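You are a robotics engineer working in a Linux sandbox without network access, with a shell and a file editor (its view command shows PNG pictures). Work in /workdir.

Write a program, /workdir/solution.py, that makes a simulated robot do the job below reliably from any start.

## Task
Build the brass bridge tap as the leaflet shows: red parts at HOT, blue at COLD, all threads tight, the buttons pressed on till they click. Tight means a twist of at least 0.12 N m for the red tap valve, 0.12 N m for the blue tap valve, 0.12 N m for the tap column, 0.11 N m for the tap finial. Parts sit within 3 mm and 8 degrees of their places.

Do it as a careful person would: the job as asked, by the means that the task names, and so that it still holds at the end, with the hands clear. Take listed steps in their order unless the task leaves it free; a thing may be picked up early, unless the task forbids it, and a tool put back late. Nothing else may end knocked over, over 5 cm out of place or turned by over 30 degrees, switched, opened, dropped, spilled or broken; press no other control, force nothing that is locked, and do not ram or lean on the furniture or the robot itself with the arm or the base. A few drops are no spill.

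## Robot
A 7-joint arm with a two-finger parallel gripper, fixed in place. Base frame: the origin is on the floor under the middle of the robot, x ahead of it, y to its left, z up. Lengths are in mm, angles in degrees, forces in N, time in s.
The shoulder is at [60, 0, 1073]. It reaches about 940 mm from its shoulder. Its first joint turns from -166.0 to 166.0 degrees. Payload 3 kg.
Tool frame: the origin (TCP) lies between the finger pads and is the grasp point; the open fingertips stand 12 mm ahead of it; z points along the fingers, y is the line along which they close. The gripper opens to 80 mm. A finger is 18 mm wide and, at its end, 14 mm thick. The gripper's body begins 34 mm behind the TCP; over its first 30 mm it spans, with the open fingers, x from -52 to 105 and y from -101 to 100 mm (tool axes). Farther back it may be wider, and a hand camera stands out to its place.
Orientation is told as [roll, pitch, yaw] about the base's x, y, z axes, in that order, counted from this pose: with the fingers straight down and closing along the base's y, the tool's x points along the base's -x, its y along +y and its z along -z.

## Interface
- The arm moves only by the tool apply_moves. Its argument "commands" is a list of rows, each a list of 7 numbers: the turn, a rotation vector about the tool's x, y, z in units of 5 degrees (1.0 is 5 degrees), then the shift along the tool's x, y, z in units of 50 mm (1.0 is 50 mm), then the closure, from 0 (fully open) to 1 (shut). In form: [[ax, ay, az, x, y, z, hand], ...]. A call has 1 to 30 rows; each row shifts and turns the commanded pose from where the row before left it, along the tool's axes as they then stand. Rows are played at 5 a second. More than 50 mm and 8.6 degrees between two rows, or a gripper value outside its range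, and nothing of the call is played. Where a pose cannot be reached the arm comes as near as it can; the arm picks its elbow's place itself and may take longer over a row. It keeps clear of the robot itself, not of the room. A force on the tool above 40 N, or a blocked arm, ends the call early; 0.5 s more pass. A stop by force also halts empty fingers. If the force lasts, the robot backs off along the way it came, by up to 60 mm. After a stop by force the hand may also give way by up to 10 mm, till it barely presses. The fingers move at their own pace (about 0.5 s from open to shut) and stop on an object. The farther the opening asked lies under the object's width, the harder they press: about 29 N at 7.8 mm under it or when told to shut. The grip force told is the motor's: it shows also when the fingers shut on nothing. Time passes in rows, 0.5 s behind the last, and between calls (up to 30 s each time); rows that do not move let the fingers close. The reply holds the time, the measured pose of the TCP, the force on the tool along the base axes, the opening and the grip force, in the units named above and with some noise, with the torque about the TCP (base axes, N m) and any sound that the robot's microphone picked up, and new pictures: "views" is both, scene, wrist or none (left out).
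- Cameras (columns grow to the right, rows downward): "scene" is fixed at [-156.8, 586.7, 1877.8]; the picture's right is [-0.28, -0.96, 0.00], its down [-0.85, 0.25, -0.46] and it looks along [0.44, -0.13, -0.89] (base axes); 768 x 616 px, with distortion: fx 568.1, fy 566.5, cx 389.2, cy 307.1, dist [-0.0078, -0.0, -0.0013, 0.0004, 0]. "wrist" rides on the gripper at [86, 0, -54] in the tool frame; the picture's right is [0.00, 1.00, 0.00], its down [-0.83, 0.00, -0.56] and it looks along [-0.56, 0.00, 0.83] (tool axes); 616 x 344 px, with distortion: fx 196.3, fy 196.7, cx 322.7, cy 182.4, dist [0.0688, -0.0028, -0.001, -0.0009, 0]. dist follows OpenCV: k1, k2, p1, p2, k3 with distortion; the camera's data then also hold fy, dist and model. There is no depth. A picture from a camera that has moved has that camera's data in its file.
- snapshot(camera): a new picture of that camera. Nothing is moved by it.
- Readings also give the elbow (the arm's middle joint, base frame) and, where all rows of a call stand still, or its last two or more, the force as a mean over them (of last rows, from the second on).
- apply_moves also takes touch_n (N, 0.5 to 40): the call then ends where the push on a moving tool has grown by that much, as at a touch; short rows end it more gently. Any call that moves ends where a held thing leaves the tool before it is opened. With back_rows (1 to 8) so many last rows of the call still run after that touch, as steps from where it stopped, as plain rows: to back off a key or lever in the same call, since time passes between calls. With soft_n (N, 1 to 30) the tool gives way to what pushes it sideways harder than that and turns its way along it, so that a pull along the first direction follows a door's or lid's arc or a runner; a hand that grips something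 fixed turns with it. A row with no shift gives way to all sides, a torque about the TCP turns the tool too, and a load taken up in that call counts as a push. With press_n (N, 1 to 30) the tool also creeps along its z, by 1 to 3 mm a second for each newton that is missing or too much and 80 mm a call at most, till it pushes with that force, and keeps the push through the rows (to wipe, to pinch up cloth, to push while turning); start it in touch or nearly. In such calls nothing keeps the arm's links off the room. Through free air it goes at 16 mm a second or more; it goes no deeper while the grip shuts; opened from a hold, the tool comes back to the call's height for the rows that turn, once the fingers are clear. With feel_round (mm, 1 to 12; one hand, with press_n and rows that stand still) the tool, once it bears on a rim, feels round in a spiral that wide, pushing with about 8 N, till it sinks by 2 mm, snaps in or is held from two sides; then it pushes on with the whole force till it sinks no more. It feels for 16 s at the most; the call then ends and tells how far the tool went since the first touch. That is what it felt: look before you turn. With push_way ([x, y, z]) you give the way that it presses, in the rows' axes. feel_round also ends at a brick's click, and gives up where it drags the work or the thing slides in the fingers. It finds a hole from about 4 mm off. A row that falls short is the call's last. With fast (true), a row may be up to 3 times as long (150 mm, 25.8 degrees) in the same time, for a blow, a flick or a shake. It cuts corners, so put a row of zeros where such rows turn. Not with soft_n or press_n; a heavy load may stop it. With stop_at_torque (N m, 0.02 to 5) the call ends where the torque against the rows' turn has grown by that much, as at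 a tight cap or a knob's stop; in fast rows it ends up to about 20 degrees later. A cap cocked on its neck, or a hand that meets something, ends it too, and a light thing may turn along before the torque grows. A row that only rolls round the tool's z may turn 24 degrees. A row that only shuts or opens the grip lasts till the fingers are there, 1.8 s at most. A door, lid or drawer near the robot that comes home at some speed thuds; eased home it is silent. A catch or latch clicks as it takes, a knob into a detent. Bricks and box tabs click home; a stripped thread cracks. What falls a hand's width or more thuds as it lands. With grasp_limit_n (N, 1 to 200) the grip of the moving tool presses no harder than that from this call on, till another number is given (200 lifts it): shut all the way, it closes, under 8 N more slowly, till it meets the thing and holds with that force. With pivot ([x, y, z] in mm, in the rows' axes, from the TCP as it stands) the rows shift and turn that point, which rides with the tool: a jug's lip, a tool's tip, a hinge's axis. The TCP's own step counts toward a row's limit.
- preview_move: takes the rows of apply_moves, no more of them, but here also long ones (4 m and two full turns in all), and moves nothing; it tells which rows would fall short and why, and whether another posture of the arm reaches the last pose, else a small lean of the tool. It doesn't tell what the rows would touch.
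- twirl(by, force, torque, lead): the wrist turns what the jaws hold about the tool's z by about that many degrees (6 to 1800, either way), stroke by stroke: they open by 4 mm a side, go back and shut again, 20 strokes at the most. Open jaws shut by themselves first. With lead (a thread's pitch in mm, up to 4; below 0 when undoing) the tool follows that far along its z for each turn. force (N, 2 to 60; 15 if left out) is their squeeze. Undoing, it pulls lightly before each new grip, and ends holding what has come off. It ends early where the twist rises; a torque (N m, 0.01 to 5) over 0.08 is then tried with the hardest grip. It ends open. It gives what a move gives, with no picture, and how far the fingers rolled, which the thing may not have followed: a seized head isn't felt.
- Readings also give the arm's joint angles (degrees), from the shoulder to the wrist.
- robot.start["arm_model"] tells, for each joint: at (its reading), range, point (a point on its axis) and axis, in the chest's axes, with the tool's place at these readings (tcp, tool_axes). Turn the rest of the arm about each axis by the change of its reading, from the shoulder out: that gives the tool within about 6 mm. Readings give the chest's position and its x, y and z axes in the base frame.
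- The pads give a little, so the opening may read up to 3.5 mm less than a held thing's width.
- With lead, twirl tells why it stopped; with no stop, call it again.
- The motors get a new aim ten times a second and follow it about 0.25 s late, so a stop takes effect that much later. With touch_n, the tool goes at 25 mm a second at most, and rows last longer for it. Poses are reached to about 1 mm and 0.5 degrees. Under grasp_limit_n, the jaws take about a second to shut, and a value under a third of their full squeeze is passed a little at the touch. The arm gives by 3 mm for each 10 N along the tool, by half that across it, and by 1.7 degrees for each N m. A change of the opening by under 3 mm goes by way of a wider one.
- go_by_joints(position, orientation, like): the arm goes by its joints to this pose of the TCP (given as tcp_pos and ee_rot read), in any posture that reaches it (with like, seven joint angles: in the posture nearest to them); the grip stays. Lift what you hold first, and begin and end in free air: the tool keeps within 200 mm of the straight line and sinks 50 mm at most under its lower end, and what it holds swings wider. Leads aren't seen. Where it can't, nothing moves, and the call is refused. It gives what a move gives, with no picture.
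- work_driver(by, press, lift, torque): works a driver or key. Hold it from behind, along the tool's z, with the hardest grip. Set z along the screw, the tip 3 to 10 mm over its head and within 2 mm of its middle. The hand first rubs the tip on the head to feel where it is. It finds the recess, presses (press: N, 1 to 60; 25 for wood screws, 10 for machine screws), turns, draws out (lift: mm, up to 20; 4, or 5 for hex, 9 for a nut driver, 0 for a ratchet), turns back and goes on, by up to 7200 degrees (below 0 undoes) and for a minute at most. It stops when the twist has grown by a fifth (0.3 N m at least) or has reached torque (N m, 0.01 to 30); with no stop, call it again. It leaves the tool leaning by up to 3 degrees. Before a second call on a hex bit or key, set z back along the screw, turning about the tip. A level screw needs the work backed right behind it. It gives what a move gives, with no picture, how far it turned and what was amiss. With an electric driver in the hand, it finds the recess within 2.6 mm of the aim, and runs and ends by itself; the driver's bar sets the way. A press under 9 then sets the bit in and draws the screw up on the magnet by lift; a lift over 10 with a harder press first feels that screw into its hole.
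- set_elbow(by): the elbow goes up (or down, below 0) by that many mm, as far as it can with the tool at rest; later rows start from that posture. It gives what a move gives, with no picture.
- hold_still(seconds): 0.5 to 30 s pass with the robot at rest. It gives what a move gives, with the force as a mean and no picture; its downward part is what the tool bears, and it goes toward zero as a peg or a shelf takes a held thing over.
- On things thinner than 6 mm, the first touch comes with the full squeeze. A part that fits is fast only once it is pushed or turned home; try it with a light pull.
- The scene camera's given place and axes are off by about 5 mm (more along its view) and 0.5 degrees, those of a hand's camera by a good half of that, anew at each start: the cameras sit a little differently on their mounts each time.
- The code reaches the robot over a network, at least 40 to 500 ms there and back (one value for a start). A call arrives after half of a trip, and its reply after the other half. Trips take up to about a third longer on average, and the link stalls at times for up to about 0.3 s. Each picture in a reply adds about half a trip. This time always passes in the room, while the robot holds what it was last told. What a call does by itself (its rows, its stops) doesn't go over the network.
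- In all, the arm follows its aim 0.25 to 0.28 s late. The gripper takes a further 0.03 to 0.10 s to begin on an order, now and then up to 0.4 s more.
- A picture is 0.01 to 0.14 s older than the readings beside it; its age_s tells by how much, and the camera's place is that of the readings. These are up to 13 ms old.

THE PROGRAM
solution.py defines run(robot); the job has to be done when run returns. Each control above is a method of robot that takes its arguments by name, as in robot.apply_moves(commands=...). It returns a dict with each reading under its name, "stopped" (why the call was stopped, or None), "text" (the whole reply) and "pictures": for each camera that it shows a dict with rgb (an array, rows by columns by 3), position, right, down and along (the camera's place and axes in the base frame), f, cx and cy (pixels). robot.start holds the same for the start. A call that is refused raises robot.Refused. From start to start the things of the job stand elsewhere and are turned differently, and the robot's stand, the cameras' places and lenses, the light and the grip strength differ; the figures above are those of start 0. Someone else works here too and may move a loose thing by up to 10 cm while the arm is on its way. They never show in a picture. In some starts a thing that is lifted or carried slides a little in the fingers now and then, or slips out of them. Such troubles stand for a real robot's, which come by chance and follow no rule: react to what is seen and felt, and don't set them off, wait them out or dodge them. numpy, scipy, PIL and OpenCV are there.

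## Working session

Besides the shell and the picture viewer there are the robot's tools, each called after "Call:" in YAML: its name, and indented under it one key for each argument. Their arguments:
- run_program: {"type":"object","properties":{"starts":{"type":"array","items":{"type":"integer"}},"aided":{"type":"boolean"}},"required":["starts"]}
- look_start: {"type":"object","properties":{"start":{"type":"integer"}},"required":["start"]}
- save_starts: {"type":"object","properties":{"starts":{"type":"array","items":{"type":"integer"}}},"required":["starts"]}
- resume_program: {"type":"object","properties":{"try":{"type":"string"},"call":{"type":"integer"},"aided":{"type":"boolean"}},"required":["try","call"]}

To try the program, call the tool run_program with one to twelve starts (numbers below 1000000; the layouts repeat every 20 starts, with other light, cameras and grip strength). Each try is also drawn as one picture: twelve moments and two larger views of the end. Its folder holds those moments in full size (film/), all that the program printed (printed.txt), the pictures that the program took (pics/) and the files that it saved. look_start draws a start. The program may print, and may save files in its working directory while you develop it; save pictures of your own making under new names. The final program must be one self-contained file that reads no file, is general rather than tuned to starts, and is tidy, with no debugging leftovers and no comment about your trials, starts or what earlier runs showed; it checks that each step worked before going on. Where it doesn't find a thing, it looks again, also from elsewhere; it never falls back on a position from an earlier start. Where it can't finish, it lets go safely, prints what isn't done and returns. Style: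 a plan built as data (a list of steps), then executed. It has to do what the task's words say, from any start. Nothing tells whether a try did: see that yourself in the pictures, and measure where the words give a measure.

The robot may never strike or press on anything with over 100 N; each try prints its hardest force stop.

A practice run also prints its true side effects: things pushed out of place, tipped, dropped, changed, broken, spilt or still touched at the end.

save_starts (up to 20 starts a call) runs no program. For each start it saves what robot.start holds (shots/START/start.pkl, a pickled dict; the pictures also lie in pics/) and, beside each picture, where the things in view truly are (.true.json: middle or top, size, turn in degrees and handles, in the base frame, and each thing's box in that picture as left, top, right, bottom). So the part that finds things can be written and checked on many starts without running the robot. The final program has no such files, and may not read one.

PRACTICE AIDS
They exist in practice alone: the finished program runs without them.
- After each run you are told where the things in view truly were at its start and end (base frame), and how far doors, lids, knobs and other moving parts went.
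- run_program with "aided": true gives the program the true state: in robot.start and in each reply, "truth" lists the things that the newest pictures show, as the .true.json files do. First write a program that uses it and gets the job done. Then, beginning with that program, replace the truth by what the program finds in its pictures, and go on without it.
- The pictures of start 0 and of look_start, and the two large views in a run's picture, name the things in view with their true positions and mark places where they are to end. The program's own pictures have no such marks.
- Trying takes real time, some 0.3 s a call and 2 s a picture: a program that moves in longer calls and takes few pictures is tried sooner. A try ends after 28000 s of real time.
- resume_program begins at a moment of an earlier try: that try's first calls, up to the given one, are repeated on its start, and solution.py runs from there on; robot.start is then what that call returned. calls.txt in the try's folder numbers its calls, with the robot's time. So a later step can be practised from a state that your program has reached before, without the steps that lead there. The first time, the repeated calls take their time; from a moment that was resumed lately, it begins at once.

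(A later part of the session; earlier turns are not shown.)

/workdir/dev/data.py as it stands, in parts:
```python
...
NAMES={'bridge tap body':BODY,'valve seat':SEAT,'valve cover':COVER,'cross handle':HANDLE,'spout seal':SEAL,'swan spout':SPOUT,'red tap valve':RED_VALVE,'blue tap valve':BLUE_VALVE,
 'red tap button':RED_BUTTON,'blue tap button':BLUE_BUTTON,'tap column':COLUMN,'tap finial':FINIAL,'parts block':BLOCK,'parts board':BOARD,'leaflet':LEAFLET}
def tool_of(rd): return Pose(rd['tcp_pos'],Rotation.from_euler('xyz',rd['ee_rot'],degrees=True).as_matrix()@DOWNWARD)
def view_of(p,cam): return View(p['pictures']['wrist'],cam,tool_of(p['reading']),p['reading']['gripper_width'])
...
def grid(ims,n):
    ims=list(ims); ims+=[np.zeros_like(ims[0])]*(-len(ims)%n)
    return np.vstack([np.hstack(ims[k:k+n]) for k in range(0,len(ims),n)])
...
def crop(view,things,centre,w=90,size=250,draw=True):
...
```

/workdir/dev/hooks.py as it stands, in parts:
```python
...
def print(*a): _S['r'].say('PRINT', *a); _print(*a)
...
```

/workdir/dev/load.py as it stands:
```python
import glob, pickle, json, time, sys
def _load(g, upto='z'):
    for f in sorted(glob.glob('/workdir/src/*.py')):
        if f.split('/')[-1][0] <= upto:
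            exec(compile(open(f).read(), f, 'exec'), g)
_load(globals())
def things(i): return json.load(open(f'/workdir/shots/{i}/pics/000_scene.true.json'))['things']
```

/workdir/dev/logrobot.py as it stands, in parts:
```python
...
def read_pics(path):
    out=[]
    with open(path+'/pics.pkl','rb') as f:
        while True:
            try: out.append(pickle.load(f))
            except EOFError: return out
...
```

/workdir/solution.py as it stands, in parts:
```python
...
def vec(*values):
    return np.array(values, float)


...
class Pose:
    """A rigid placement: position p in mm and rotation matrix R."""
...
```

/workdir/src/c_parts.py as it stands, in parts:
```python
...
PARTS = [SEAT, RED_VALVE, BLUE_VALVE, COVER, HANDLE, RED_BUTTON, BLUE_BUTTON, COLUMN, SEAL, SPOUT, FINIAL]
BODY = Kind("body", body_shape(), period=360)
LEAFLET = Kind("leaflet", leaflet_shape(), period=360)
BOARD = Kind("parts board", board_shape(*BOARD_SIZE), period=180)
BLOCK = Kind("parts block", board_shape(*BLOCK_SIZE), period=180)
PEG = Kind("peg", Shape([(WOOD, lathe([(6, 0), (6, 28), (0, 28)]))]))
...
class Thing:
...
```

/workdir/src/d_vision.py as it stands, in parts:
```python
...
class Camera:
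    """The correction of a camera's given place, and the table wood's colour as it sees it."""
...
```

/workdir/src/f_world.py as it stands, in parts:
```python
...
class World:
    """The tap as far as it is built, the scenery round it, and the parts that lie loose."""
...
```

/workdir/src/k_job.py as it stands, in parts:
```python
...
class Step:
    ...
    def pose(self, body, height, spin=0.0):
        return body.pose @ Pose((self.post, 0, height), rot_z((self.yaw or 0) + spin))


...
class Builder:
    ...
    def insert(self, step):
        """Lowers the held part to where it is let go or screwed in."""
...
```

```bash
cd /workdir; cat > dev/tr.sh <<'E'
#!/bin/bash
# trace summary: tr.sh run [from-step] [to-step] [width]
awk -v a="${2:--1}" -v b="${3:-99}" 'BEGIN{s=-1} /========/{s=$5} s>=a && s<=b' $1/trace.txt | grep -E "^#|twirl|stopped|heard|reach|press" | sed 's/the force on the tool changed by as much as was asked.*got/TOUCH/; s/apply_ comma/n/; s/; the commanded pose is now the measured one//; s/ cpu=0\.[0-9]$//; s/ r=\[[^]]*\]//; s/mean force: \[[^]]*\]//' | cut -c1-${4:-220}
E
bash dev/tr.sh runs/012_start38 -1 7 | head -150
```

```text
# < locate_tap body c=[678.9,105.7,950.6] tilt=0 err=[0.9,-2.3,1.6] truetilt=0 cpu=2.8
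31 n=17 touch=3 t=65.3 p=[677.6,106.9,1006.4] F=[-0.8,-0.4,0.9] T=[0.02,-0.02,0.0] w=0.0 g=16.3 stopped in row 13: TOUCH
32 n=6 press=3 t=67.2 p=[677.9,106.8,1006.4] F=[0.0,0.8,2.5] T=[-0.01,-0.02,0.0] w=0.0 g=16.7 
# < feel_height 904.1
# < calibrate 0.36 body c=[678.4,108.1,949.1] tilt=0 err=[0.4,0.1,0.1] truetilt=0 mount=[1.,-1.7,-1.2] cpu=5.3
# < survey missing=[] spots=667 cpu=51.9
# > carry_out ======== 0 seat at HOT t=68.4 cpu=54
# < inspect seat c=[686.1,415.,910.1] tilt=0 err=[1.1,0.,0.1] truetilt=0 cpu=1.3
# > pick seat cost=3.2 open=32 lean=0
# < pick held p=[-0.7,0.,16.6] tilt=[0.,0.,0.] w=17.0
# < measure_held held p=[-11.8,0.,28.] tilt=[0.,0.,0.]
# < track_tap True p=[678.5,108.3,904.1] yaw=94.33
# < measure_held held p=[-10.8,0.,30.9] tilt=[0.,29.4,0.]
# < track_tap True p=[678.6,108.2,904.1] yaw=94.32
# < measure_held held p=[-13.,0.,34.] tilt=[-0.,29.4,0.]
# < track_tap True p=[678.7,108.4,904.1] yaw=94.09
# < foot_height 83.9
# < foot_height 83.9
# > carry_out ======== 1 seat at COLD t=129.1 cpu=57
# < inspect seat c=[534.1,159.8,910.1] tilt=0 err=[1.1,-0.2,0.1] truetilt=0 cpu=1.5
# > pick seat cost=3.2 open=32 lean=0
# < pick held p=[0.5,0.,17.] tilt=[0.,0.,0.] w=17.1
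# < measure_held held p=[0.9,0.,16.5] tilt=[0.,0.,0.]
# < track_tap True p=[678.3,107.9,904.1] yaw=94.30
# < foot_height 85.7
# < foot_height 85.7
# > carry_out ======== 2 red valve at HOT t=154.2 cpu=60
# < inspect red valve c=[709.7,335.1,933.] tilt=0 err=[0.7,0.1,0.] truetilt=0 cpu=2.3
# > pick red valve cost=3.8 open=40 lean=0
# < pick held p=[-0.,0.,26.8] tilt=[0.,0.,0.] w=21.5
# < measure_held held p=[1.2,0.,26.] tilt=[0.,0.,0.]
# < track_tap True p=[678.6,108.,904.1] yaw=94.24
91 n=5 touch=4 t=178.6 p=[684.6,22.4,1018.7] F=[-0.9,-0.1,-0.5] T=[0.0,0.02,-0.03] w=21.5 g=21.8 stopped in row 5: TOUCH
# < foot_height 88.5
# < foot_height 88.5
92 n=20 press=3 t=181.1 p=[683.6,20.4,1019.4] F=[-4.7,-5.6,5.0] T=[0.06,0.03,0.04] w=21.2 g=21.8 out of reach, approached as far as the arm can: row 9 (row 9: joint 7 at its end (1 is at the shoulder); short by 0.0 mm an
98 twirl by=1800 force=15 torqu=0.2 lead=2.0 t=259.5 p=[683.7,21.0,1010.1] F=[-0.2,0.0,0.1] T=[-0.04,0.01,-0.02] w=33.6 g=0.0  fingers rolled: 1010.0 strokes: 8 stopped: the twist at the wrist rose to the torque asked fo
# > carry_out ======== 3 blue valve at COLD t=261.1 cpu=63
# < inspect blue valve c=[449.7,506.6,933.] tilt=0 err=[0.7,0.6,0.] truetilt=0 cpu=3.9
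# > pick blue valve cost=3.8 open=40 lean=0
# < pick held p=[0.5,0.,28.] tilt=[0.,0.,0.] w=24.1
112 n=2 t=284.3 p=[450.9,507.2,989.1] F=[-0.9,-0.3,0.9] T=[0.06,-0.05,0.0] w=0.0 g=17.4 stopped in row 2: the held thing left the tool
# PRINT blue valve at COLD: the blue valve slipped out of the fingers
# > search blue valve
# < inspect blue valve c=[468.3,484.1,913.1] tilt=97 err=[0.3,0.1,-1.9] truetilt=90 cpu=3.6
# > shift blue valve
# > pick blue valve cost=63.3 open=38 lean=35
# < pick held p=[-10.3,-0.1,-0.6] tilt=[-0.,-132.,-0.] w=24.4
# > put_down 
# < measure_held held p=[-10.6,-0.1,0.] tilt=[-0.,-129.6,-0.]
151 n=9 touch=2.5 t=374.4 p=[488.4,365.3,939.4] F=[-0.8,-0.1,-0.1] T=[-0.02,-0.02,0.0] w=24.4 g=22.0 stopped in row 9: TOUCH
# < put_down blue valve c=[508.7,358.1,935.8] tilt=81 err=[-3.3,0.1,2.8] truetilt=90
# < inspect blue valve c=[512.9,357.3,933.1] tilt=93 err=[0.9,-0.7,0.1] truetilt=90 cpu=2.7
# > shift blue valve
# > pick blue valve cost=6.4 open=30 lean=25
# < pick held p=[-35.6,0.6,23.9] tilt=[0.,-68.,0.] w=8.1
# > put_down 
# < measure_held held p=[-32.1,0.6,21.2] tilt=[-0.,-66.6,0.]
166 n=9 touch=2.5 t=399.7 p=[501.3,359.5,965.3] F=[-0.4,-0.1,1.8] T=[0.04,0.04,-0.02] w=8.2 g=22.5 stopped in row 8: TOUCH
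# < put_down blue valve c=[508.,359.,956.3] tilt=0 err=[-2.,-0.,5.3] truetilt=0
# < inspect blue valve c=[510.8,358.9,951.] tilt=0 err=[0.8,-0.1,0.] truetilt=0 cpu=2.6
# > pick blue valve cost=3.8 open=40 lean=0
# < pick held p=[-0.5,0.,28.4] tilt=[0.,0.,0.] w=21.2
# < measure_held held p=[-1.2,0.,29.4] tilt=[0.,0.,0.]
# < track_tap True p=[675.8,105.7,904.1] yaw=93.01
# < foot_height 87.5
# < foot_height 87.5
186 n=20 press=3 t=432.0 p=[670.8,190.3,1019.3] F=[3.9,0.9,3.2] T=[0.06,-0.08,0.0] w=21.2 g=21.5
192 twirl by=1800 force=15 torqu=0.2 lead=2.0 t=502.0 p=[671.0,190.7,1014.9] F=[0.1,0.5,-0.2] T=[-0.02,0.0,-0.02] w=34.5 g=0.1  fingers rolled: 915.0 strokes: 8 stopped: the twist at the wrist rose to the torque asked fo
# > carry_out ======== 4 cover at HOT t=503.6 cpu=104
# < inspect cover c=[521.7,-344.3,917.6] tilt=0 err=[0.7,-0.3,0.6] truetilt=0 cpu=1.7
# > pick cover cost=0.0 open=49 lean=0
# < pick held p=[0.1,0.,19.2] tilt=[0.,0.,0.] w=34.5
# < measure_held held p=[-7.5,0.,28.6] tilt=[-0.,-0.,0.]
# < track_tap True p=[678.1,105.8,904.1] yaw=94.05
# < measure_held held p=[-7.,0.,28.1] tilt=[-0.,-0.,0.]
# < track_tap True p=[678.1,105.8,904.1] yaw=94.14
213 n=20 touch=10 t=536.7 p=[685.8,26.9,1040.2] F=[0.3,-0.8,-0.6] T=[-0.04,0.01,-0.01] w=33.7 g=22.0 stopped in row 16: TOUCH
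# < foot_height 108.0
# < foot_height 108.0
214 n=10 press=5 feel_=3 t=548.9 p=[684.2,23.7,1011.5] F=[0.2,-0.7,0.6] T=[0.06,-0.01,-0.01] w=33.9 g=21.7  the tool went since the first touch: [-1.7, -2.9, -28.0] stopped in row 10: it sank and bears again, or is held 
# < foot_height 79.2
# > carry_out ======== 5 cover at COLD t=551.9 cpu=108
# < inspect cover c=[694.2,-120.9,917.6] tilt=0 err=[0.2,0.1,0.6] truetilt=0 cpu=2.1
# > pick cover cost=0.0 open=49 lean=0
# < pick held p=[-0.9,0.,19.5] tilt=[0.,0.,0.] w=34.0
# < measure_held held p=[-10.7,0.,27.7] tilt=[0.,-23.,0.]
# < track_tap False p=[678.1,105.8,904.1] yaw=94.14
# > find_tap 
# < track_tap True p=[678.4,105.9,904.1] yaw=94.59
# < measure_held held p=[-9.6,0.,27.5] tilt=[0.,-23.,0.]
# < track_tap True p=[677.8,106.1,904.1] yaw=94.33
238 n=20 touch=10 t=589.1 p=[671.8,192.7,1042.2] F=[-1.3,-0.4,1.2] T=[0.0,-0.02,-0.02] w=33.4 g=20.5 stopped in row 16: TOUCH
# < foot_height 109.1
# < foot_height 109.1
239 n=10 press=5 feel_=3 t=606.3 p=[670.3,190.5,1041.1] F=[-4.0,0.3,7.0] T=[0.07,0.01,0.01] w=33.6 g=20.7  the tool went since the first touch: [-1.5, -1.4, -0.7]
# < foot_height 108.0
# < foot_height 108.0
# < measure_held held p=[-8.7,0.,26.9] tilt=[0.,-23.,0.]
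# < track_tap True p=[676.8,105.2,904.1] yaw=94.71
248 n=20 touch=10 t=620.2 p=[669.9,193.1,1042.3] F=[-0.4,0.0,1.2] T=[-0.02,0.01,0.02] w=33.6 g=21.0 stopped in row 15: TOUCH
# < foot_height 110.1
249 n=10 press=5 feel_=3 t=625.9 p=[669.2,189.2,1041.9] F=[1.2,0.4,1.7] T=[0.02,0.0,0.0] w=33.6 g=21.1  the tool went since the first touch: [-0.7, -3.9, -0.3] stopped in row 10: it sank and bears again, or is held from 
# < foot_height 109.7
# < foot_height 109.7
# < measure_held held p=[-15.1,0.,32.4] tilt=[0.,-23.,0.]
# < track_tap True p=[677.,105.2,904.1] yaw=94.68
# < measure_held held p=[-12.,0.,30.2] tilt=[0.,-23.,0.]
# < track_tap True p=[677.,105.5,904.1] yaw=94.67
258 n=20 touch=10 t=639.4 p=[669.9,191.1,1041.7] F=[0.0,0.0,0.6] T=[-0.01,0.02,0.01] w=33.6 g=20.6 stopped in row 17: TOUCH
# < foot_height 105.1
259 n=10 press=5 feel_=3 t=656.7 p=[671.0,188.9,1041.6] F=[-4.5,1.8,4.2] T=[0.09,0.02,0.01] w=33.6 g=21.3  the tool went since the first touch: [1.4, -2.0, 0.1]
# < foot_height 105.0
# < foot_height 105.0
# PRINT cover at COLD: the cover does not go onto its post
# > put_down 
# < measure_held held p=[-10.6,0.,29.5] tilt=[0.,-23.,0.]
# < put_down cover c=[508.6,147.2,917.6] tilt=3 err=[4.6,8.2,0.6] truetilt=0
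# < inspect cover c=[504.5,139.2,917.6] tilt=0 err=[0.5,0.2,0.6] truetilt=0 cpu=1.3
# > pick cover cost=0.0 open=49 lean=0
# < pick held p=[-0.1,0.,19.9] tilt=[0.,0.,0.] w=34.5
# < measure_held held p=[-0.3,-0.,20.1] tilt=[0.,0.,0.]
# < track_tap True p=[677.7,105.5,904.1] yaw=94.39
# < foot_height 89.9
# < foot_height 89.9
# > carry_out ======== 6 handle at HOT t=696.8 cpu=117
# < inspect handle c=[461.1,-232.8,924.] tilt=0 err=[0.1,0.2,0.] truetilt=0 cpu=1.6
# > pick handle cost=0.0 open=58 lean=0
# < pick held p=[0.3,0.,15.] tilt=[0.,0.,0.] w=26.2
# < measure_held held p=[-6.,-0.,19.6] tilt=[0.,0.,0.]
# < track_tap True p=[677.5,105.5,904.1] yaw=94.57
# < measure_held held p=[-6.4,-0.,20.] tilt=[0.,0.,0.]
# < track_tap True p=[677.2,105.4,904.1] yaw=94.67
301 n=11 touch=10 t=720.8 p=[679.9,15.5,1059.3] F=[-0.9,-0.7,0.5] T=[-0.01,-0.03,-0.02] w=26.3 g=21.5 stopped in row 7: TOUCH
# < foot_height 135.2
# < foot_height 135.2
# < foot_height 135.2
# < foot_height 135.2
# < measure_held held p=[-5.8,-0.,19.4] tilt=[0.,0.,0.]
# < track_tap True p=[677.5,105.4,904.1] yaw=94.41
307 n=11 touch=10 t=728.3 p=[680.2,15.6,1059.5] F=[-0.4,0.2,1.0] T=[-0.02,0.03,0.0] w=26.3 g=22.0 stopped in row 6: TOUCH
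# < foot_height 136.0
308 n=10 press=5 feel_=3 t=740.9 p=[683.4,20.2,1036.5] F=[0.5,-0.2,0.1] T=[0.0,-0.02,0.01] w=26.3 g=21.7  the tool went since the first touch: [3.5, 4.2, -23.1] stopped in row 10: it sank and bears again, or is held from
# < foot_height 113.0
# > carry_out ======== 7 handle at COLD t=743.8 cpu=120
# < inspect handle c=[478.7,65.2,912.] tilt=0 err=[0.7,0.2,0.] truetilt=0 cpu=1.3
# > pick handle cost=0.0 open=58 lean=0
# < pick held p=[-0.4,0.,15.] tilt=[0.,0.,0.] w=26.3
# < measure_held held p=[-6.,0.,19.] tilt=[0.,4.7,0.]
# < track_tap False p=[677.5,105.4,904.1] yaw=94.41
```

View /workdir/runs/012_start29/film.png

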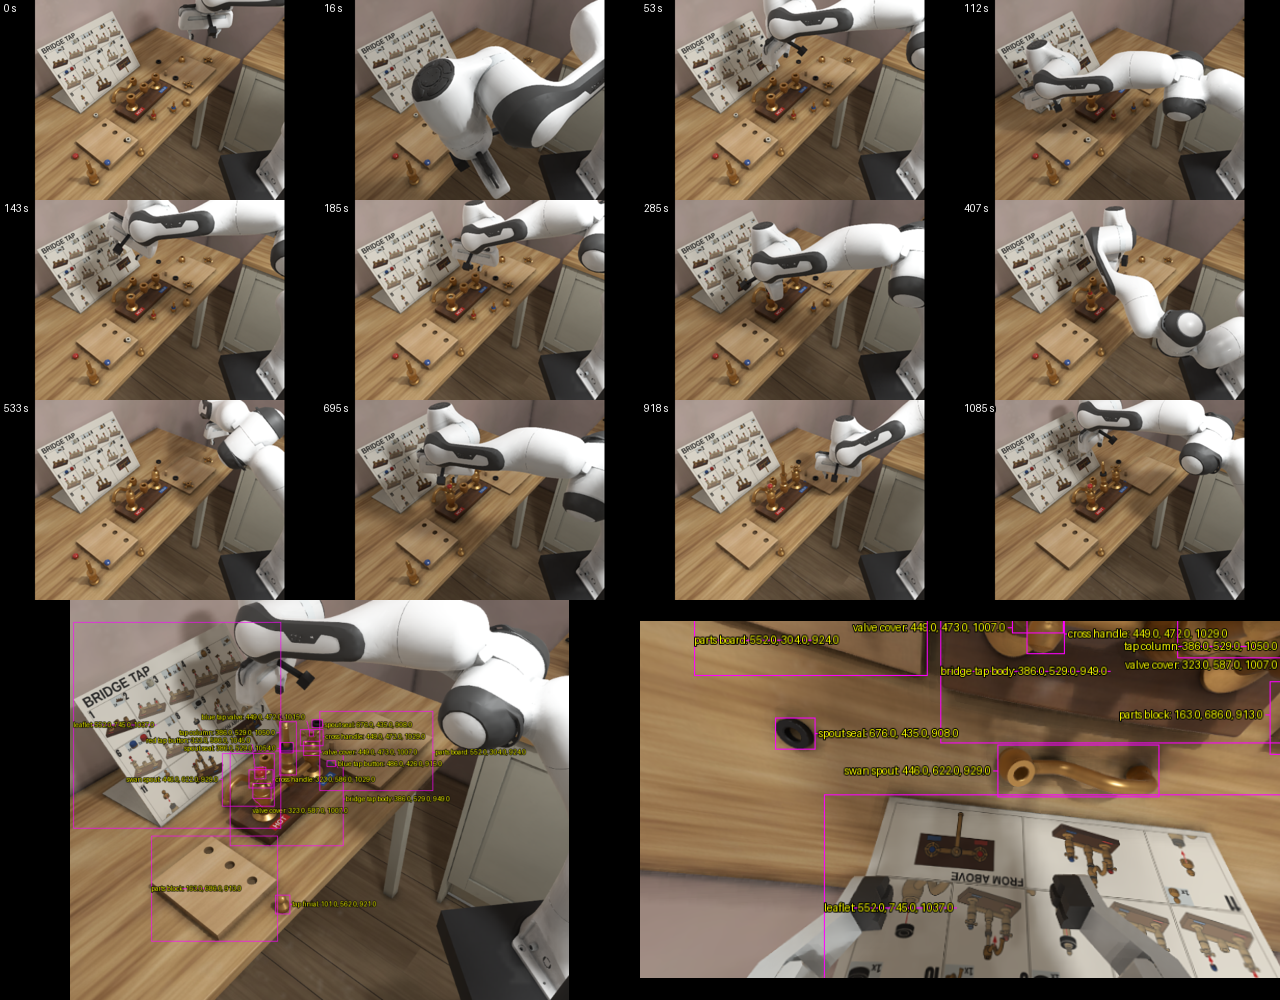

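```bash
cd /workdir; bash dev/tr.sh runs/012_start29 -1 11 180 | grep -v "^# < foot_height" | head -150
```

```text
# < locate_tap body c=[383.8,530.9,950.4] tilt=0 err=[-0.2,-0.1,1.4] truetilt=0 cpu=3.1
30 n=16 touch=3 t=63.4 p=[385.0,530.3,1006.6] F=[0.4,0.1,0.8] T=[0.01,-0.02,0.0] w=0.0 g=24.9 stopped in row 12: TOUCH
31 n=6 press=3 t=65.3 p=[384.8,530.3,1006.6] F=[2.6,-0.7,2.7] T=[-0.02,0.01,-0.02] w=0.0 g=25.2 
# < feel_height 904.3000000000001
# < calibrate 0.45 body c=[384.8,530.8,949.3] tilt=0 err=[0.8,-0.2,0.3] truetilt=0 mount=[3.2,-0.8,-0.1] cpu=5.2
# < survey missing=[] spots=692 cpu=52.4
# > carry_out ======== 0 seat at HOT t=66.6 cpu=54
# < inspect seat c=[310.,740.8,910.3] tilt=0 err=[1.,0.8,0.3] truetilt=0 cpu=1.5
# > pick seat cost=3.2 open=32 lean=0
# < pick held p=[0.2,0.,18.1] tilt=[0.,0.,0.] w=16.2
# < measure_held held p=[-0.4,0.,18.2] tilt=[0.,0.,0.]
# < track_tap True p=[385.,531.3,904.3] yaw=-41.99
# > carry_out ======== 1 seat at COLD t=124.5 cpu=57
# > find_tap 
# < track_tap True p=[384.9,530.7,904.3] yaw=-41.78
# < inspect None cpu=8.3
# < inspect None cpu=1.4
# < inspect seat c=[152.5,606.8,928.3] tilt=0 err=[1.5,-0.2,0.3] truetilt=0 cpu=1.6
# > pick seat cost=3.2 open=32 lean=0
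# < pick held p=[-0.3,0.,16.6] tilt=[0.,0.,0.] w=16.4
# < measure_held held p=[-0.9,0.,17.] tilt=[0.,0.,0.]
# < track_tap True p=[385.2,530.3,904.3] yaw=-41.65
# > carry_out ======== 2 red valve at HOT t=185.0 cpu=70
# < inspect red valve c=[268.2,501.1,933.2] tilt=0 err=[1.2,0.1,0.2] truetilt=0 cpu=2.1
# > pick red valve cost=4.5 open=40 lean=0
# < pick held p=[-0.,0.,28.9] tilt=[0.,0.,0.] w=21.0
# < measure_held held p=[1.,-0.,27.9] tilt=[0.,0.,0.]
# < track_tap True p=[385.4,531.1,904.3] yaw=-41.99
107 n=5 touch=4 t=210.4 p=[322.2,589.0,1020.5] F=[-0.3,-0.2,0.4] T=[0.01,-0.02,0.01] w=21.0 g=33.7 stopped in row 5: TOUCH
108 n=20 press=3 t=215.3 p=[322.0,587.5,1020.1] F=[1.0,0.9,-3.6] T=[-0.04,0.0,0.0] w=21.0 g=34.4 out of reach, approached as far as the arm can: row 20 (row 20: joint 7 at its end 
112 twirl by=1800 force=15 torqu=0.2 lead=2.0 t=285.2 p=[321.1,588.3,1016.2] F=[-0.7,0.6,0.8] T=[0.0,-0.03,0.0] w=34.8 g=0.0  fingers rolled: 880.0 strokes: 6
113 twirl by=1800 force=15 torqu=0.2 lead=2.0 t=307.1 p=[321.6,588.3,1015.5] F=[-0.8,-1.0,-0.5] T=[-0.03,-0.03,-0.03] w=34.8 g=0.1  fingers rolled: 41.0 strokes: 2 stopped: the twi
# > carry_out ======== 3 blue valve at COLD t=308.8 cpu=73
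# < inspect blue valve c=[301.1,413.,933.2] tilt=0 err=[1.1,0.,0.2] truetilt=0 cpu=2.3
# > pick blue valve cost=3.8 open=40 lean=0
# < pick held p=[0.6,0.,26.6] tilt=[0.,0.,0.] w=21.1
# < measure_held held p=[0.5,-0.,26.2] tilt=[0.,0.,0.]
# < track_tap True p=[384.7,531.9,904.3] yaw=-42.23
132 n=5 touch=4 t=334.8 p=[447.2,475.5,1018.4] F=[-0.7,0.1,0.1] T=[0.0,0.0,0.03] w=21.1 g=34.6 stopped in row 5: TOUCH
133 n=20 press=3 t=339.6 p=[448.2,473.3,1017.8] F=[-1.4,-3.3,1.5] T=[0.03,0.01,0.01] w=21.1 g=33.7
139 twirl by=1800 force=15 torqu=0.2 lead=2.0 t=406.6 p=[447.1,473.5,1014.9] F=[0.0,0.6,0.1] T=[0.02,-0.03,-0.02] w=34.5 g=0.1  fingers rolled: 578.0 strokes: 7
140 twirl by=1800 force=15 torqu=0.2 lead=2.0 t=452.5 p=[447.0,473.7,1013.9] F=[-0.4,0.3,0.4] T=[0.0,-0.01,0.0] w=38.4 g=0.1  fingers rolled: 394.0 strokes: 5 stopped: the twist at
# > carry_out ======== 4 cover at HOT t=454.2 cpu=76
# < inspect cover c=[657.7,312.,929.8] tilt=0 err=[0.7,-0.,0.8] truetilt=0 cpu=2.3
# > pick cover cost=0.0 open=49 lean=0
# < pick held p=[-0.7,0.,19.4] tilt=[0.,0.,0.] w=34.2
# < measure_held held p=[2.,0.,17.9] tilt=[0.,1.3,0.]
# < track_tap True p=[384.4,531.2,904.3] yaw=-42.55
# > carry_out ======== 5 cover at COLD t=490.6 cpu=80
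# < inspect cover c=[338.4,347.8,917.8] tilt=0 err=[1.4,0.8,0.8] truetilt=0 cpu=2.6
# > pick cover cost=0.0 open=49 lean=0
# < pick held p=[-0.4,0.,19.5] tilt=[0.,0.,0.] w=33.6
# < measure_held held p=[0.8,0.,18.6] tilt=[0.,0.,0.]
# < track_tap True p=[385.,531.2,904.3] yaw=-42.30
177 n=20 touch=10 t=519.5 p=[448.1,474.8,1038.3] F=[-1.1,-3.0,0.7] T=[-0.03,0.0,-0.01] w=33.6 g=33.7 stopped in row 13: TOUCH
178 n=10 press=5 feel_=3 t=524.4 p=[447.8,474.7,1013.5] F=[-0.2,-0.9,0.4] T=[0.04,0.0,0.0] w=33.6 g=34.2  the tool went since the first touch: [-0.1, -0.2, -24.6] stopped in row 10
# > carry_out ======== 6 handle at HOT t=527.9 cpu=84
# < inspect handle c=[661.5,165.5,912.2] tilt=0 err=[1.5,0.5,0.2] truetilt=0 cpu=1.8
# > pick handle cost=0.0 open=58 lean=0
# < pick held p=[-0.1,0.,14.8] tilt=[0.,0.,0.] w=26.0
# < measure_held held p=[-1.,0.,15.] tilt=[0.,0.,0.]
# < track_tap True p=[384.5,531.6,904.3] yaw=-42.46
# > carry_out ======== 7 handle at COLD t=561.2 cpu=87
# > find_tap 
# < track_tap True p=[384.8,531.3,904.3] yaw=-42.35
# < inspect handle c=[449.6,319.1,924.2] tilt=0 err=[0.6,0.1,0.2] truetilt=0 cpu=5.1
# > pick handle cost=0.0 open=58 lean=0
# < pick held p=[-0.8,0.,15.1] tilt=[0.,0.,0.] w=26.0
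# < measure_held held p=[-1.,0.,15.2] tilt=[0.,0.,0.]
# < track_tap True p=[384.7,531.9,904.3] yaw=-42.35
222 n=11 touch=10 t=599.2 p=[447.1,473.7,1036.6] F=[-0.1,-0.3,0.2] T=[0.01,-0.03,0.0] w=26.0 g=33.7 stopped in row 11: TOUCH
# > carry_out ======== 8 red button at HOT t=602.3 cpu=93
# < inspect red button c=[114.2,797.3,912.3] tilt=0 err=[1.2,-0.7,0.3] truetilt=0 cpu=1.4
# > shift red button
# > pick red button cost=0.0 open=35.4 lean=4
# < pick held p=[0.8,-0.,15.2] tilt=[0.,4.,0.] w=20.6
# > put_down 
# < measure_held held p=[-3.,-0.,16.8] tilt=[0.,-0.5,0.]
# < put_down red button c=[139.4,645.7,929.] tilt=0 err=[4.4,-0.3,-1.] truetilt=0
# < inspect red button c=[136.6,646.6,929.4] tilt=25 err=[1.6,0.6,-0.6] truetilt=0 cpu=2.3
# > shift red button
# > pick red button cost=1.3 open=35.4 lean=5
# < pick held p=[-1.9,0.,15.] tilt=[0.,-20.,0.] w=20.3
# > put_down 
# < measure_held held p=[-8.6,0.,16.7] tilt=[-0.,-38.4,0.]
# < put_down red button c=[140.5,647.,929.7] tilt=2 err=[7.5,6.,-0.3] truetilt=0
# < inspect red button c=[134.3,640.6,930.3] tilt=0 err=[1.3,-0.4,0.3] truetilt=0 cpu=1.8
# > pick red button cost=0.3 open=35.4 lean=0
# < pick held p=[-0.3,0.,14.] tilt=[0.,0.,0.] w=20.6
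# < measure_held held p=[-4.5,-0.,16.] tilt=[0.,0.,0.]
# < track_tap True p=[385.,531.2,904.3] yaw=-42.43
270 n=6 touch=10 t=679.4 p=[317.9,590.5,1057.7] F=[-0.3,0.1,0.6] T=[-0.03,-0.03,0.0] w=20.6 g=33.9 stopped in row 6: TOUCH
# < measure_held held p=[-4.4,0.,15.6] tilt=[0.,0.,0.]
# < track_tap True p=[385.2,530.9,904.3] yaw=-42.48
276 n=6 touch=10 t=687.4 p=[318.9,589.5,1057.9] F=[-0.7,-0.4,0.4] T=[0.02,0.02,0.0] w=20.6 g=34.0 stopped in row 6: TOUCH
277 n=10 press=5 feel_=3 t=692.1 p=[322.0,588.2,1051.0] F=[0.9,0.5,0.2] T=[-0.12,0.05,0.05] w=20.5 g=34.0  the tool went since the first touch: [3.1, -1.3, -6.5] heard: snap stoppe
# > carry_out ======== 9 blue button at COLD t=694.9 cpu=104
# < inspect blue button c=[62.8,680.1,929.7] tilt=35 err=[0.8,0.1,-0.3] truetilt=0 cpu=1.2
# > shift blue button
# > pick blue button cost=3.2 open=35.4 lean=31
# < pick held p=[5.6,-0.4,17.] tilt=[0.,-4.,0.] w=20.4
# > put_down 
# < measure_held held p=[5.4,-0.4,15.6] tilt=[-0.,36.,0.]
293 n=9 touch=2.5 t=719.5 p=[139.9,641.1,939.3] F=[0.1,0.8,0.2] T=[0.04,0.01,-0.01] w=20.3 g=34.3 stopped in row 9: TOUCH
# < put_down blue button c=[140.9,644.7,930.9] tilt=8 err=[0.9,4.7,0.9] truetilt=0
# < inspect blue button c=[139.8,640.7,930.2] tilt=33 err=[-0.2,0.7,0.2] truetilt=0 cpu=1.1
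# > shift blue button
# > pick blue button cost=2.1 open=35.4 lean=13
# < pick held p=[0.1,0.2,15.3] tilt=[0.,20.,0.] w=20.4
# > put_down 
# < measure_held held p=[-6.,0.2,19.9] tilt=[-0.,8.5,0.]
307 n=9 touch=2.5 t=741.8 p=[142.4,637.6,940.4] F=[0.0,-0.2,-0.8] T=[0.01,0.01,0.0] w=20.3 g=33.7 stopped in row 9: TOUCH
# < put_down blue button c=[140.7,646.3,929.5] tilt=0 err=[-0.3,5.3,-0.5] truetilt=0
# < inspect blue button c=[141.1,641.9,930.3] tilt=0 err=[0.1,0.9,0.3] truetilt=0 cpu=1.2
# > pick blue button cost=0.3 open=35.4 lean=0
# < pick held p=[0.4,0.,15.7] tilt=[0.,0.,0.] w=20.4
# < measure_held held p=[-7.8,0.,21.6] tilt=[0.,0.,0.]
# < track_tap True p=[384.6,531.5,904.3] yaw=-42.22
# < measure_held held p=[-7.7,0.,21.7] tilt=[0.,0.,0.]
# < track_tap True p=[384.3,531.7,904.3] yaw=-42.14
328 n=2 t=773.1 p=[450.9,467.9,1060.1] F=[0.3,0.3,-0.5] T=[0.0,-0.01,0.01] w=29.5 g=0.0  heard: thud
# > carry_out ======== 10 column at the middle post t=774.8 cpu=110
# < inspect column c=[9.6,721.6,968.3] tilt=0 err=[0.6,-0.4,0.3] truetilt=0 cpu=1.8
# > pick column cost=0.0 open=26.2 lean=0
# < pick held p=[-0.1,0.,99.7] tilt=[0.,0.,0.] w=12.9
# < measure_held held p=[-0.2,0.,99.4] tilt=[0.,0.,0.]
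# < track_tap True p=[385.1,530.7,904.3] yaw=-42.36
344 n=5 touch=4 t=800.2 p=[384.4,530.8,1091.4] F=[-0.6,-0.4,-2.7] T=[0.05,0.04,-0.05] w=12.9 g=34.0 stopped in row 5: TOUCH
345 n=20 press=3 t=802.7 p=[386.0,528.9,1092.1] F=[3.0,-4.7,0.5] T=[0.17,0.02,0.05] w=12.8 g=34.1 out of reach, approached as far as the arm can: row 9 (row 9: joint 7 at its end (
348 n=2 t=807.8 p=[382.4,532.4,1089.4] F=[-0.3,0.6,-0.4] T=[0.02,0.01,0.02] w=21.7 g=0.1 out of reach, approached as far as the arm can: row 1 (row 1: joint 7 at its end (1 is at t
351 twirl by=1800 force=15 torqu=0.2 lead=2.0 t=870.7 p=[386.0,528.8,1084.0] F=[-0.3,0.1,0.4] T=[0.01,0.02,-0.02] w=21.8 g=0.1  fingers rolled: 880.0 strokes: 6
352 twirl by=1800 force=15 torqu=0.2 lead=2.0 t=904.6 p=[386.3,529.4,1083.6] F=[0.2,-0.2,0.4] T=[-0.01,-0.03,0.01] w=21.7 g=0.2  fingers rolled: 199.0 strokes: 4 stopped: the twist
# > carry_out ======== 11 seal at the middle post t=906.3 cpu=113
# < inspect None cpu=1.4
# < inspect seal c=[509.6,369.7,920.6] tilt=0 err=[1.6,-0.3,0.6] truetilt=0
# > pick seal cost=3.4 open=41.6 lean=0
# < pick held p=[-0.,0.,14.7] tilt=[0.,0.,0.] w=26.4
# < measure_held held p=[-5.7,0.,18.] tilt=[0.,-2.1,0.]
# < track_tap True p=[387.,529.7,904.3] yaw=-42.14
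384 n=17 touch=10 t=953.7 p=[382.0,528.9,1129.4] F=[-0.3,0.5,-0.6] T=[0.0,0.01,-0.03] w=26.4 g=34.3 stopped in row 6: TOUCH
# < measure_held held p=[-3.9,0.,16.6] tilt=[0.,-2.1,0.]
# < track_tap True p=[386.7,529.6,904.3] yaw=-42.19
392 n=17 touch=10 t=964.7 p=[384.7,529.2,1118.3] F=[1.3,-0.3,-0.1] T=[-0.01,0.0,0.01] w=26.4 g=34.4 stopped in row 10: TOUCH
393 n=10 press=5 feel_=3 t=969.5 p=[386.7,529.6,1112.1] F=[1.5,0.2,-0.5] T=[-0.04,0.02,-0.02] w=26.4 g=34.2  the tool went since the first touch: [2.1, 0.7, -5.5] stopped in row 10
# < measure_held held p=[-6.6,0.,17.4] tilt=[0.,-17.5,0.]
# < track_tap True p=[386.8,530.1,904.3] yaw=-42.14
# < measure_held held p=[-6.3,0.,17.6] tilt=[0.,-17.1,0.]
# < track_tap True p=[386.4,528.9,904.3] yaw=-42.07
403 n=17 touch=10 t=983.6 p=[386.6,528.9,1119.4] F=[1.2,0.7,0.6] T=[0.01,-0.03,-0.01] w=26.4 g=34.1 stopped in row 10: TOUCH
404 n=10 press=5 feel_=3 t=996.9 p=[389.1,530.1,1078.5] F=[1.7,0.1,1.3] T=[0.0,-0.03,-0.01] w=26.4 g=33.8  the tool went since the first touch: [2.7, 1.2, -40.7] stopped in row 10:
```

```bash
cd /workdir; cat >> dev/data.py <<'E'
KN={k.name:k for k in PARTS+[BODY,LEAFLET,BOARD,BLOCK,PEG]}
def ortho(R): return Rotation.from_matrix(R).as_matrix()
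def things_of(ts): return [Thing(KN[a],Pose(b,ortho(c))) for a,b,c in ts]
def world_at(p):
    s=p['tag']['state']; W=World(things_of(s['tap'])[0]); W.tap=[W.body]+things_of(s['tap'])[1:]; W.scenery=things_of(s['scenery']); W.loose=things_of(s['loose']); W.usual_match=s['usual']
    return W
def cam_at(p): s=p['tag']['state']; return Camera(Pose(*s['mount']),s['wood'])
def held_at(p): h=things_of(p['tag']['state']['held']); return h[0] if h else None
def wrist_pics(run): return [p for p in read_pics(run if run.startswith('/') else '/workdir/runs/'+run) if 'wrist' in p['pictures'] and p['tag']]
def label(im,s): cv2.putText(im,str(s),(2,12),0,0.4,(0,255,255),1); return im
E
cat > tmp/h1.py <<'E'
import sys; sys.path.insert(0,'/workdir/dev')
from data import *
ims=[]
for run in sys.argv[1:]:
    last=None
    for p in wrist_pics(run):
        h=held_at(p)
        if h and p['tag']['by'][0]=='aim' and (p['tag']['step']!=last):
            last=p['tag']['step']; v=view_of(p,cam_at(p)); t=Thing(h.kind,v.tool@h.pose)
            ims.append(label(crop(v,[t],t.centre,90,240),f"{p['n']} {h.kind.name}"))
cv2.imwrite('tmp/a.png',grid(ims,6))
E
python tmp/h1.py 012_start38 012_start29
```

```text
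(no output)
```

View /workdir/tmp/a.png

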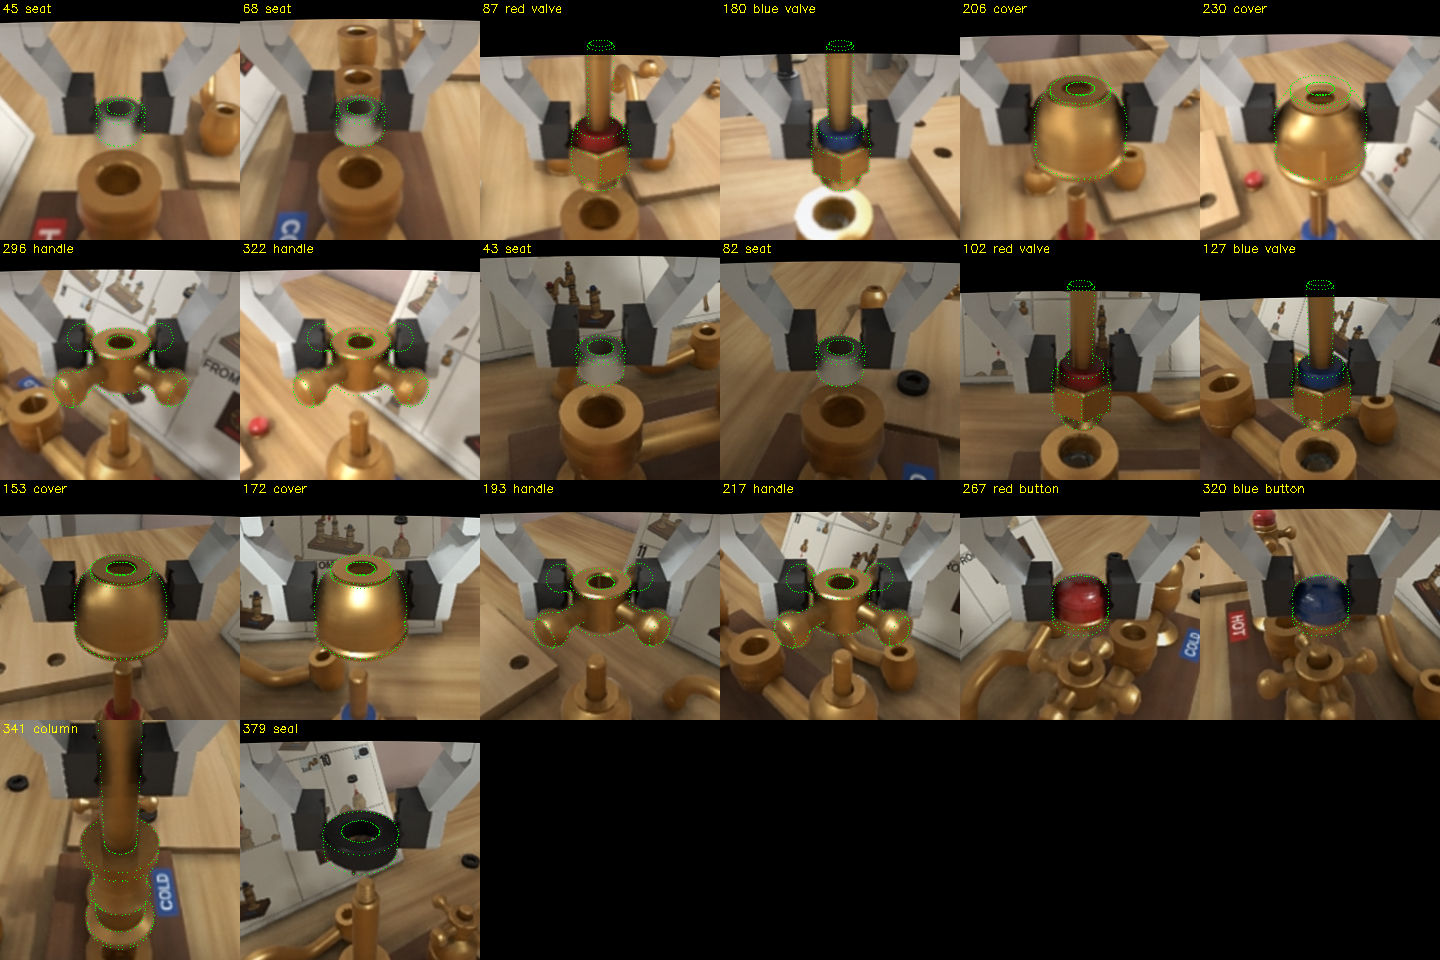

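```bash
cd /workdir; cat > tmp/h2.py <<'E'
import sys; sys.path.insert(0,'/workdir/dev')
from data import *
for run in sys.argv[1:]:
    prev=None
    for p in wrist_pics(run):
        h=held_at(p)
        if not h: prev=None; continue
        if prev is None: prev=h
        tool=tool_of(p['reading']); t=Thing(h.kind,tool@prev.pose)
        c=[u for u in p['truth'] if NAMES.get(u['name']) is h.kind]
        if not c: print(p['n'],h.kind.name,'not in truth'); continue
        u=min(c,key=lambda u:np.linalg.norm(t.centre-u['centre']))
        print(run[-7:],p['n'],h.kind.name,p['tag']['by'][0],'true-pick in tool',((u['centre']-t.centre+vec(.7,0,.3))@tool.R).round(1),'tilt',round(t.pose.tilt),u['tilt'],'w',p['reading']['gripper_width'])
E
python tmp/h2.py 012_start38 012_start29; sed -n '/======== 3 /,/PRINT/p' runs/012_start38/trace.txt | cut -c1-200 | tail -12
```

```text
start38 45 seat aim true-pick in tool [ 1.3  0.2 -0.4] tilt 0 0 w 17.0
start38 47 seat aim true-pick in tool [ 0.4  0.4 -0.5] tilt 0 0 w 17.0
start38 49 seat aim true-pick in tool [ 0.8  1.  -0.5] tilt 29 29 w 17.0
start38 68 seat aim true-pick in tool [-0.7  0.6 -0.4] tilt 0 1 w 17.1
start38 87 red valve aim true-pick in tool [ 0.8  1.1 -0.4] tilt 0 1 w 21.5
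start38 147 blue valve put_down true-pick in tool [ 1.9 -0.7 -1.5] tilt 96 90 w 24.4
start38 164 blue valve put_down true-pick in tool [-0.6 -1.  -0. ] tilt 93 90 w 8.2
start38 180 blue valve aim true-pick in tool [-0.   0.1 -0.2] tilt 0 1 w 21.2
start38 206 cover aim true-pick in tool [ 0.4  1.3 -0.7] tilt 0 1 w 34.5
start38 208 cover aim true-pick in tool [ 0.4  0.2 -0.8] tilt 0 1 w 34.5
start38 230 cover aim true-pick in tool [ 0.1 -0.6  3.1] tilt 0 0 w 33.5
start38 232 cover find_tap true-pick in tool [ 0.  -0.3  3.3] tilt 0 0 w 33.4
start38 234 cover find_tap true-pick in tool [ 0.3 -0.7  4.1] tilt 20 20 w 33.4
start38 236 cover aim true-pick in tool [ 0.2 -0.3  3.8] tilt 23 23 w 33.4
start38 243 cover aim true-pick in tool [ 0.3 -0.3  3.2] tilt 23 21 w 33.6
start38 252 cover aim true-pick in tool [ 0.1 -0.2  3.3] tilt 23 22 w 33.6
start38 254 cover aim true-pick in tool [ 0.7 -0.5  3.6] tilt 23 22 w 33.6
start38 261 cover put_down true-pick in tool [ 0.3 -0.4  3.4] tilt 23 21 w 33.6
start38 277 cover aim true-pick in tool [ 0.2 -0.2  0.1] tilt 0 0 w 34.5
start38 296 handle aim true-pick in tool [-0.5 -0.4 -0.1] tilt 0 1 w 26.3
start38 298 handle aim true-pick in tool [-0.3 -0.4 -0.1] tilt 0 2 w 26.3
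start38 304 handle aim true-pick in tool [-0.5 -1.3  0. ] tilt 0 1 w 26.3
start38 322 handle aim true-pick in tool [-0.9 -1.2 -0.3] tilt 0 0 w 26.3
start38 324 handle find_tap true-pick in tool [-0.5 -0.4  1.7] tilt 0 4 w 26.0
start38 326 handle find_tap true-pick in tool [-0.9 -0.   1.4] tilt 20 19 w 26.0
start38 328 handle aim true-pick in tool [-0.4 -0.5  1.5] tilt 5 5 w 26.0
start38 330 handle find_tap true-pick in tool [ 0.1 -1.   1.3] tilt 1 4 w 26.0
start38 332 handle find_tap true-pick in tool [-1.  -0.3  1.8] tilt 20 17 w 26.4
start29 43 seat aim true-pick in tool [ 1.  -0.6 -0.4] tilt 0 0 w 16.2
start29 82 seat aim true-pick in tool [0.7 0.2 0.4] tilt 0 1 w 16.4
start29 102 red valve aim true-pick in tool [ 1.  -0.3 -0.7] tilt 0 0 w 21.0
start29 127 blue valve aim true-pick in tool [ 0.4 -0.4 -0.4] tilt 0 0 w 21.1
start29 153 cover aim true-pick in tool [ 1.  -0.8 -0. ] tilt 0 1 w 34.2
start29 172 cover aim true-pick in tool [ 1.  -0.3 -0.3] tilt 0 1 w 33.6
start29 193 handle aim true-pick in tool [ 0.6 -0.8 -0.1] tilt 0 1 w 26.0
start29 217 handle aim true-pick in tool [ 1.1 -0.9  0. ] tilt 0 0 w 26.0
start29 235 red button put_down true-pick in tool [ 0.6 -0.4  0.1] tilt 0 0 w 20.6
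start29 251 red button put_down true-pick in tool [ 0.4 -0.7 -1. ] tilt 25 0 w 20.3
start29 267 red button aim true-pick in tool [ 0.4 -0.4 -0.8] tilt 0 1 w 20.6
start29 273 red button aim true-pick in tool [ 0.6  0.5 -0.4] tilt 0 1 w 20.6
start29 291 blue button put_down true-pick in tool [-1.1 -0.2 -2.5] tilt 35 3 w 20.4
start29 305 blue button put_down true-pick in tool [ 0.4 -1.3 -0.2] tilt 32 1 w 20.4
start29 320 blue button aim true-pick in tool [ 0.9 -0.4  0. ] tilt 0 0 w 20.4
start29 322 blue button aim true-pick in tool [ 0.7 -0.2  0.2] tilt 0 0 w 20.4
start29 341 column aim true-pick in tool [-0.2  0.7 -0.7] tilt 0 0 w 12.9
start29 379 seal aim true-pick in tool [ 0.4 -0.1 -0.6] tilt 0 0 w 26.4
start29 387 seal aim true-pick in tool [-0.1 -0.3  0. ] tilt 2 2 w 26.4
start29 396 seal aim true-pick in tool [ 0.5 -0.2 -0.4] tilt 2 11 w 26.4
start29 398 seal aim true-pick in tool [ 0.  -0.2 -0.1] tilt 18 4 w 26.4
# < inspect blue valve c=[449.7,506.6,933.] tilt=0 err=[0.7,0.6,0.] truetilt=0 cpu=3.9
# > pick blue valve cost=3.8 open=40 lean=0
105 apply_ comma=11 t=273.9 p=[450.6,506.4,1003.1] r=[0.1,-0.2,33.4] F=[-0.5,0.4,-0.1] T=[0.03,0.02,-0.01] w=40.1 g=0.1
106 apply_ comma=6 touch=6 t=276.2 p=[449.4,507.3,962.4] r=[0.1,-0.2,33.2] F=[0.6,0.6,0.6] T=[-0.01,0.01,0.03] w=40.1 g=0.1
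107 apply_ comma=4 touch=4 t=277.9 p=[449.7,506.4,940.0] r=[-0.4,-0.1,32.8] F=[-0.1,-0.2,0.2] T=[0.01,0.02,-0.01] w=40.1 g=0.0
108 apply_ comma=4 touch=4 t=279.3 p=[449.9,505.3,931.7] r=[0.2,0.3,33.2] F=[0.0,-0.7,-0.3] T=[0.02,-0.01,0.0] w=40.1 g=0.1
109 apply_ comma=2 t=280.3 p=[450.1,506.8,932.1] r=[0.1,-0.2,33.2] F=[0.8,0.6,-0.6] T=[-0.02,-0.02,0.0] w=40.1 g=0.1
110 apply_ comma=2 t=281.5 p=[450.1,506.8,932.0] r=[0.1,-0.2,33.2] F=[1.0,-0.3,-0.4] T=[0.0,0.04,0.01] w=24.1 g=22.4 mean force: [-0.05, 0.07, 0.22]
111 apply_ comma=5 t=283.1 p=[449.6,508.2,975.3] r=[0.1,-0.2,33.2] F=[0.0,0.4,-0.5] T=[-0.01,-0.01,0.0] w=25.7 g=0.6
# < pick held p=[0.5,0.,28.] tilt=[0.,0.,0.] w=24.1 cpu=0.1
112 apply_ comma=2 t=284.3 p=[450.9,507.2,989.1] r=[0.1,-0.2,33.2] F=[-0.9,-0.3,0.9] T=[0.06,-0.05,0.0] w=0.0 g=17.4 stopped in row 2: the held thing left the tool; the commanded pose is now the measu
# PRINT blue valve at COLD: the blue valve slipped out of the fingers
```

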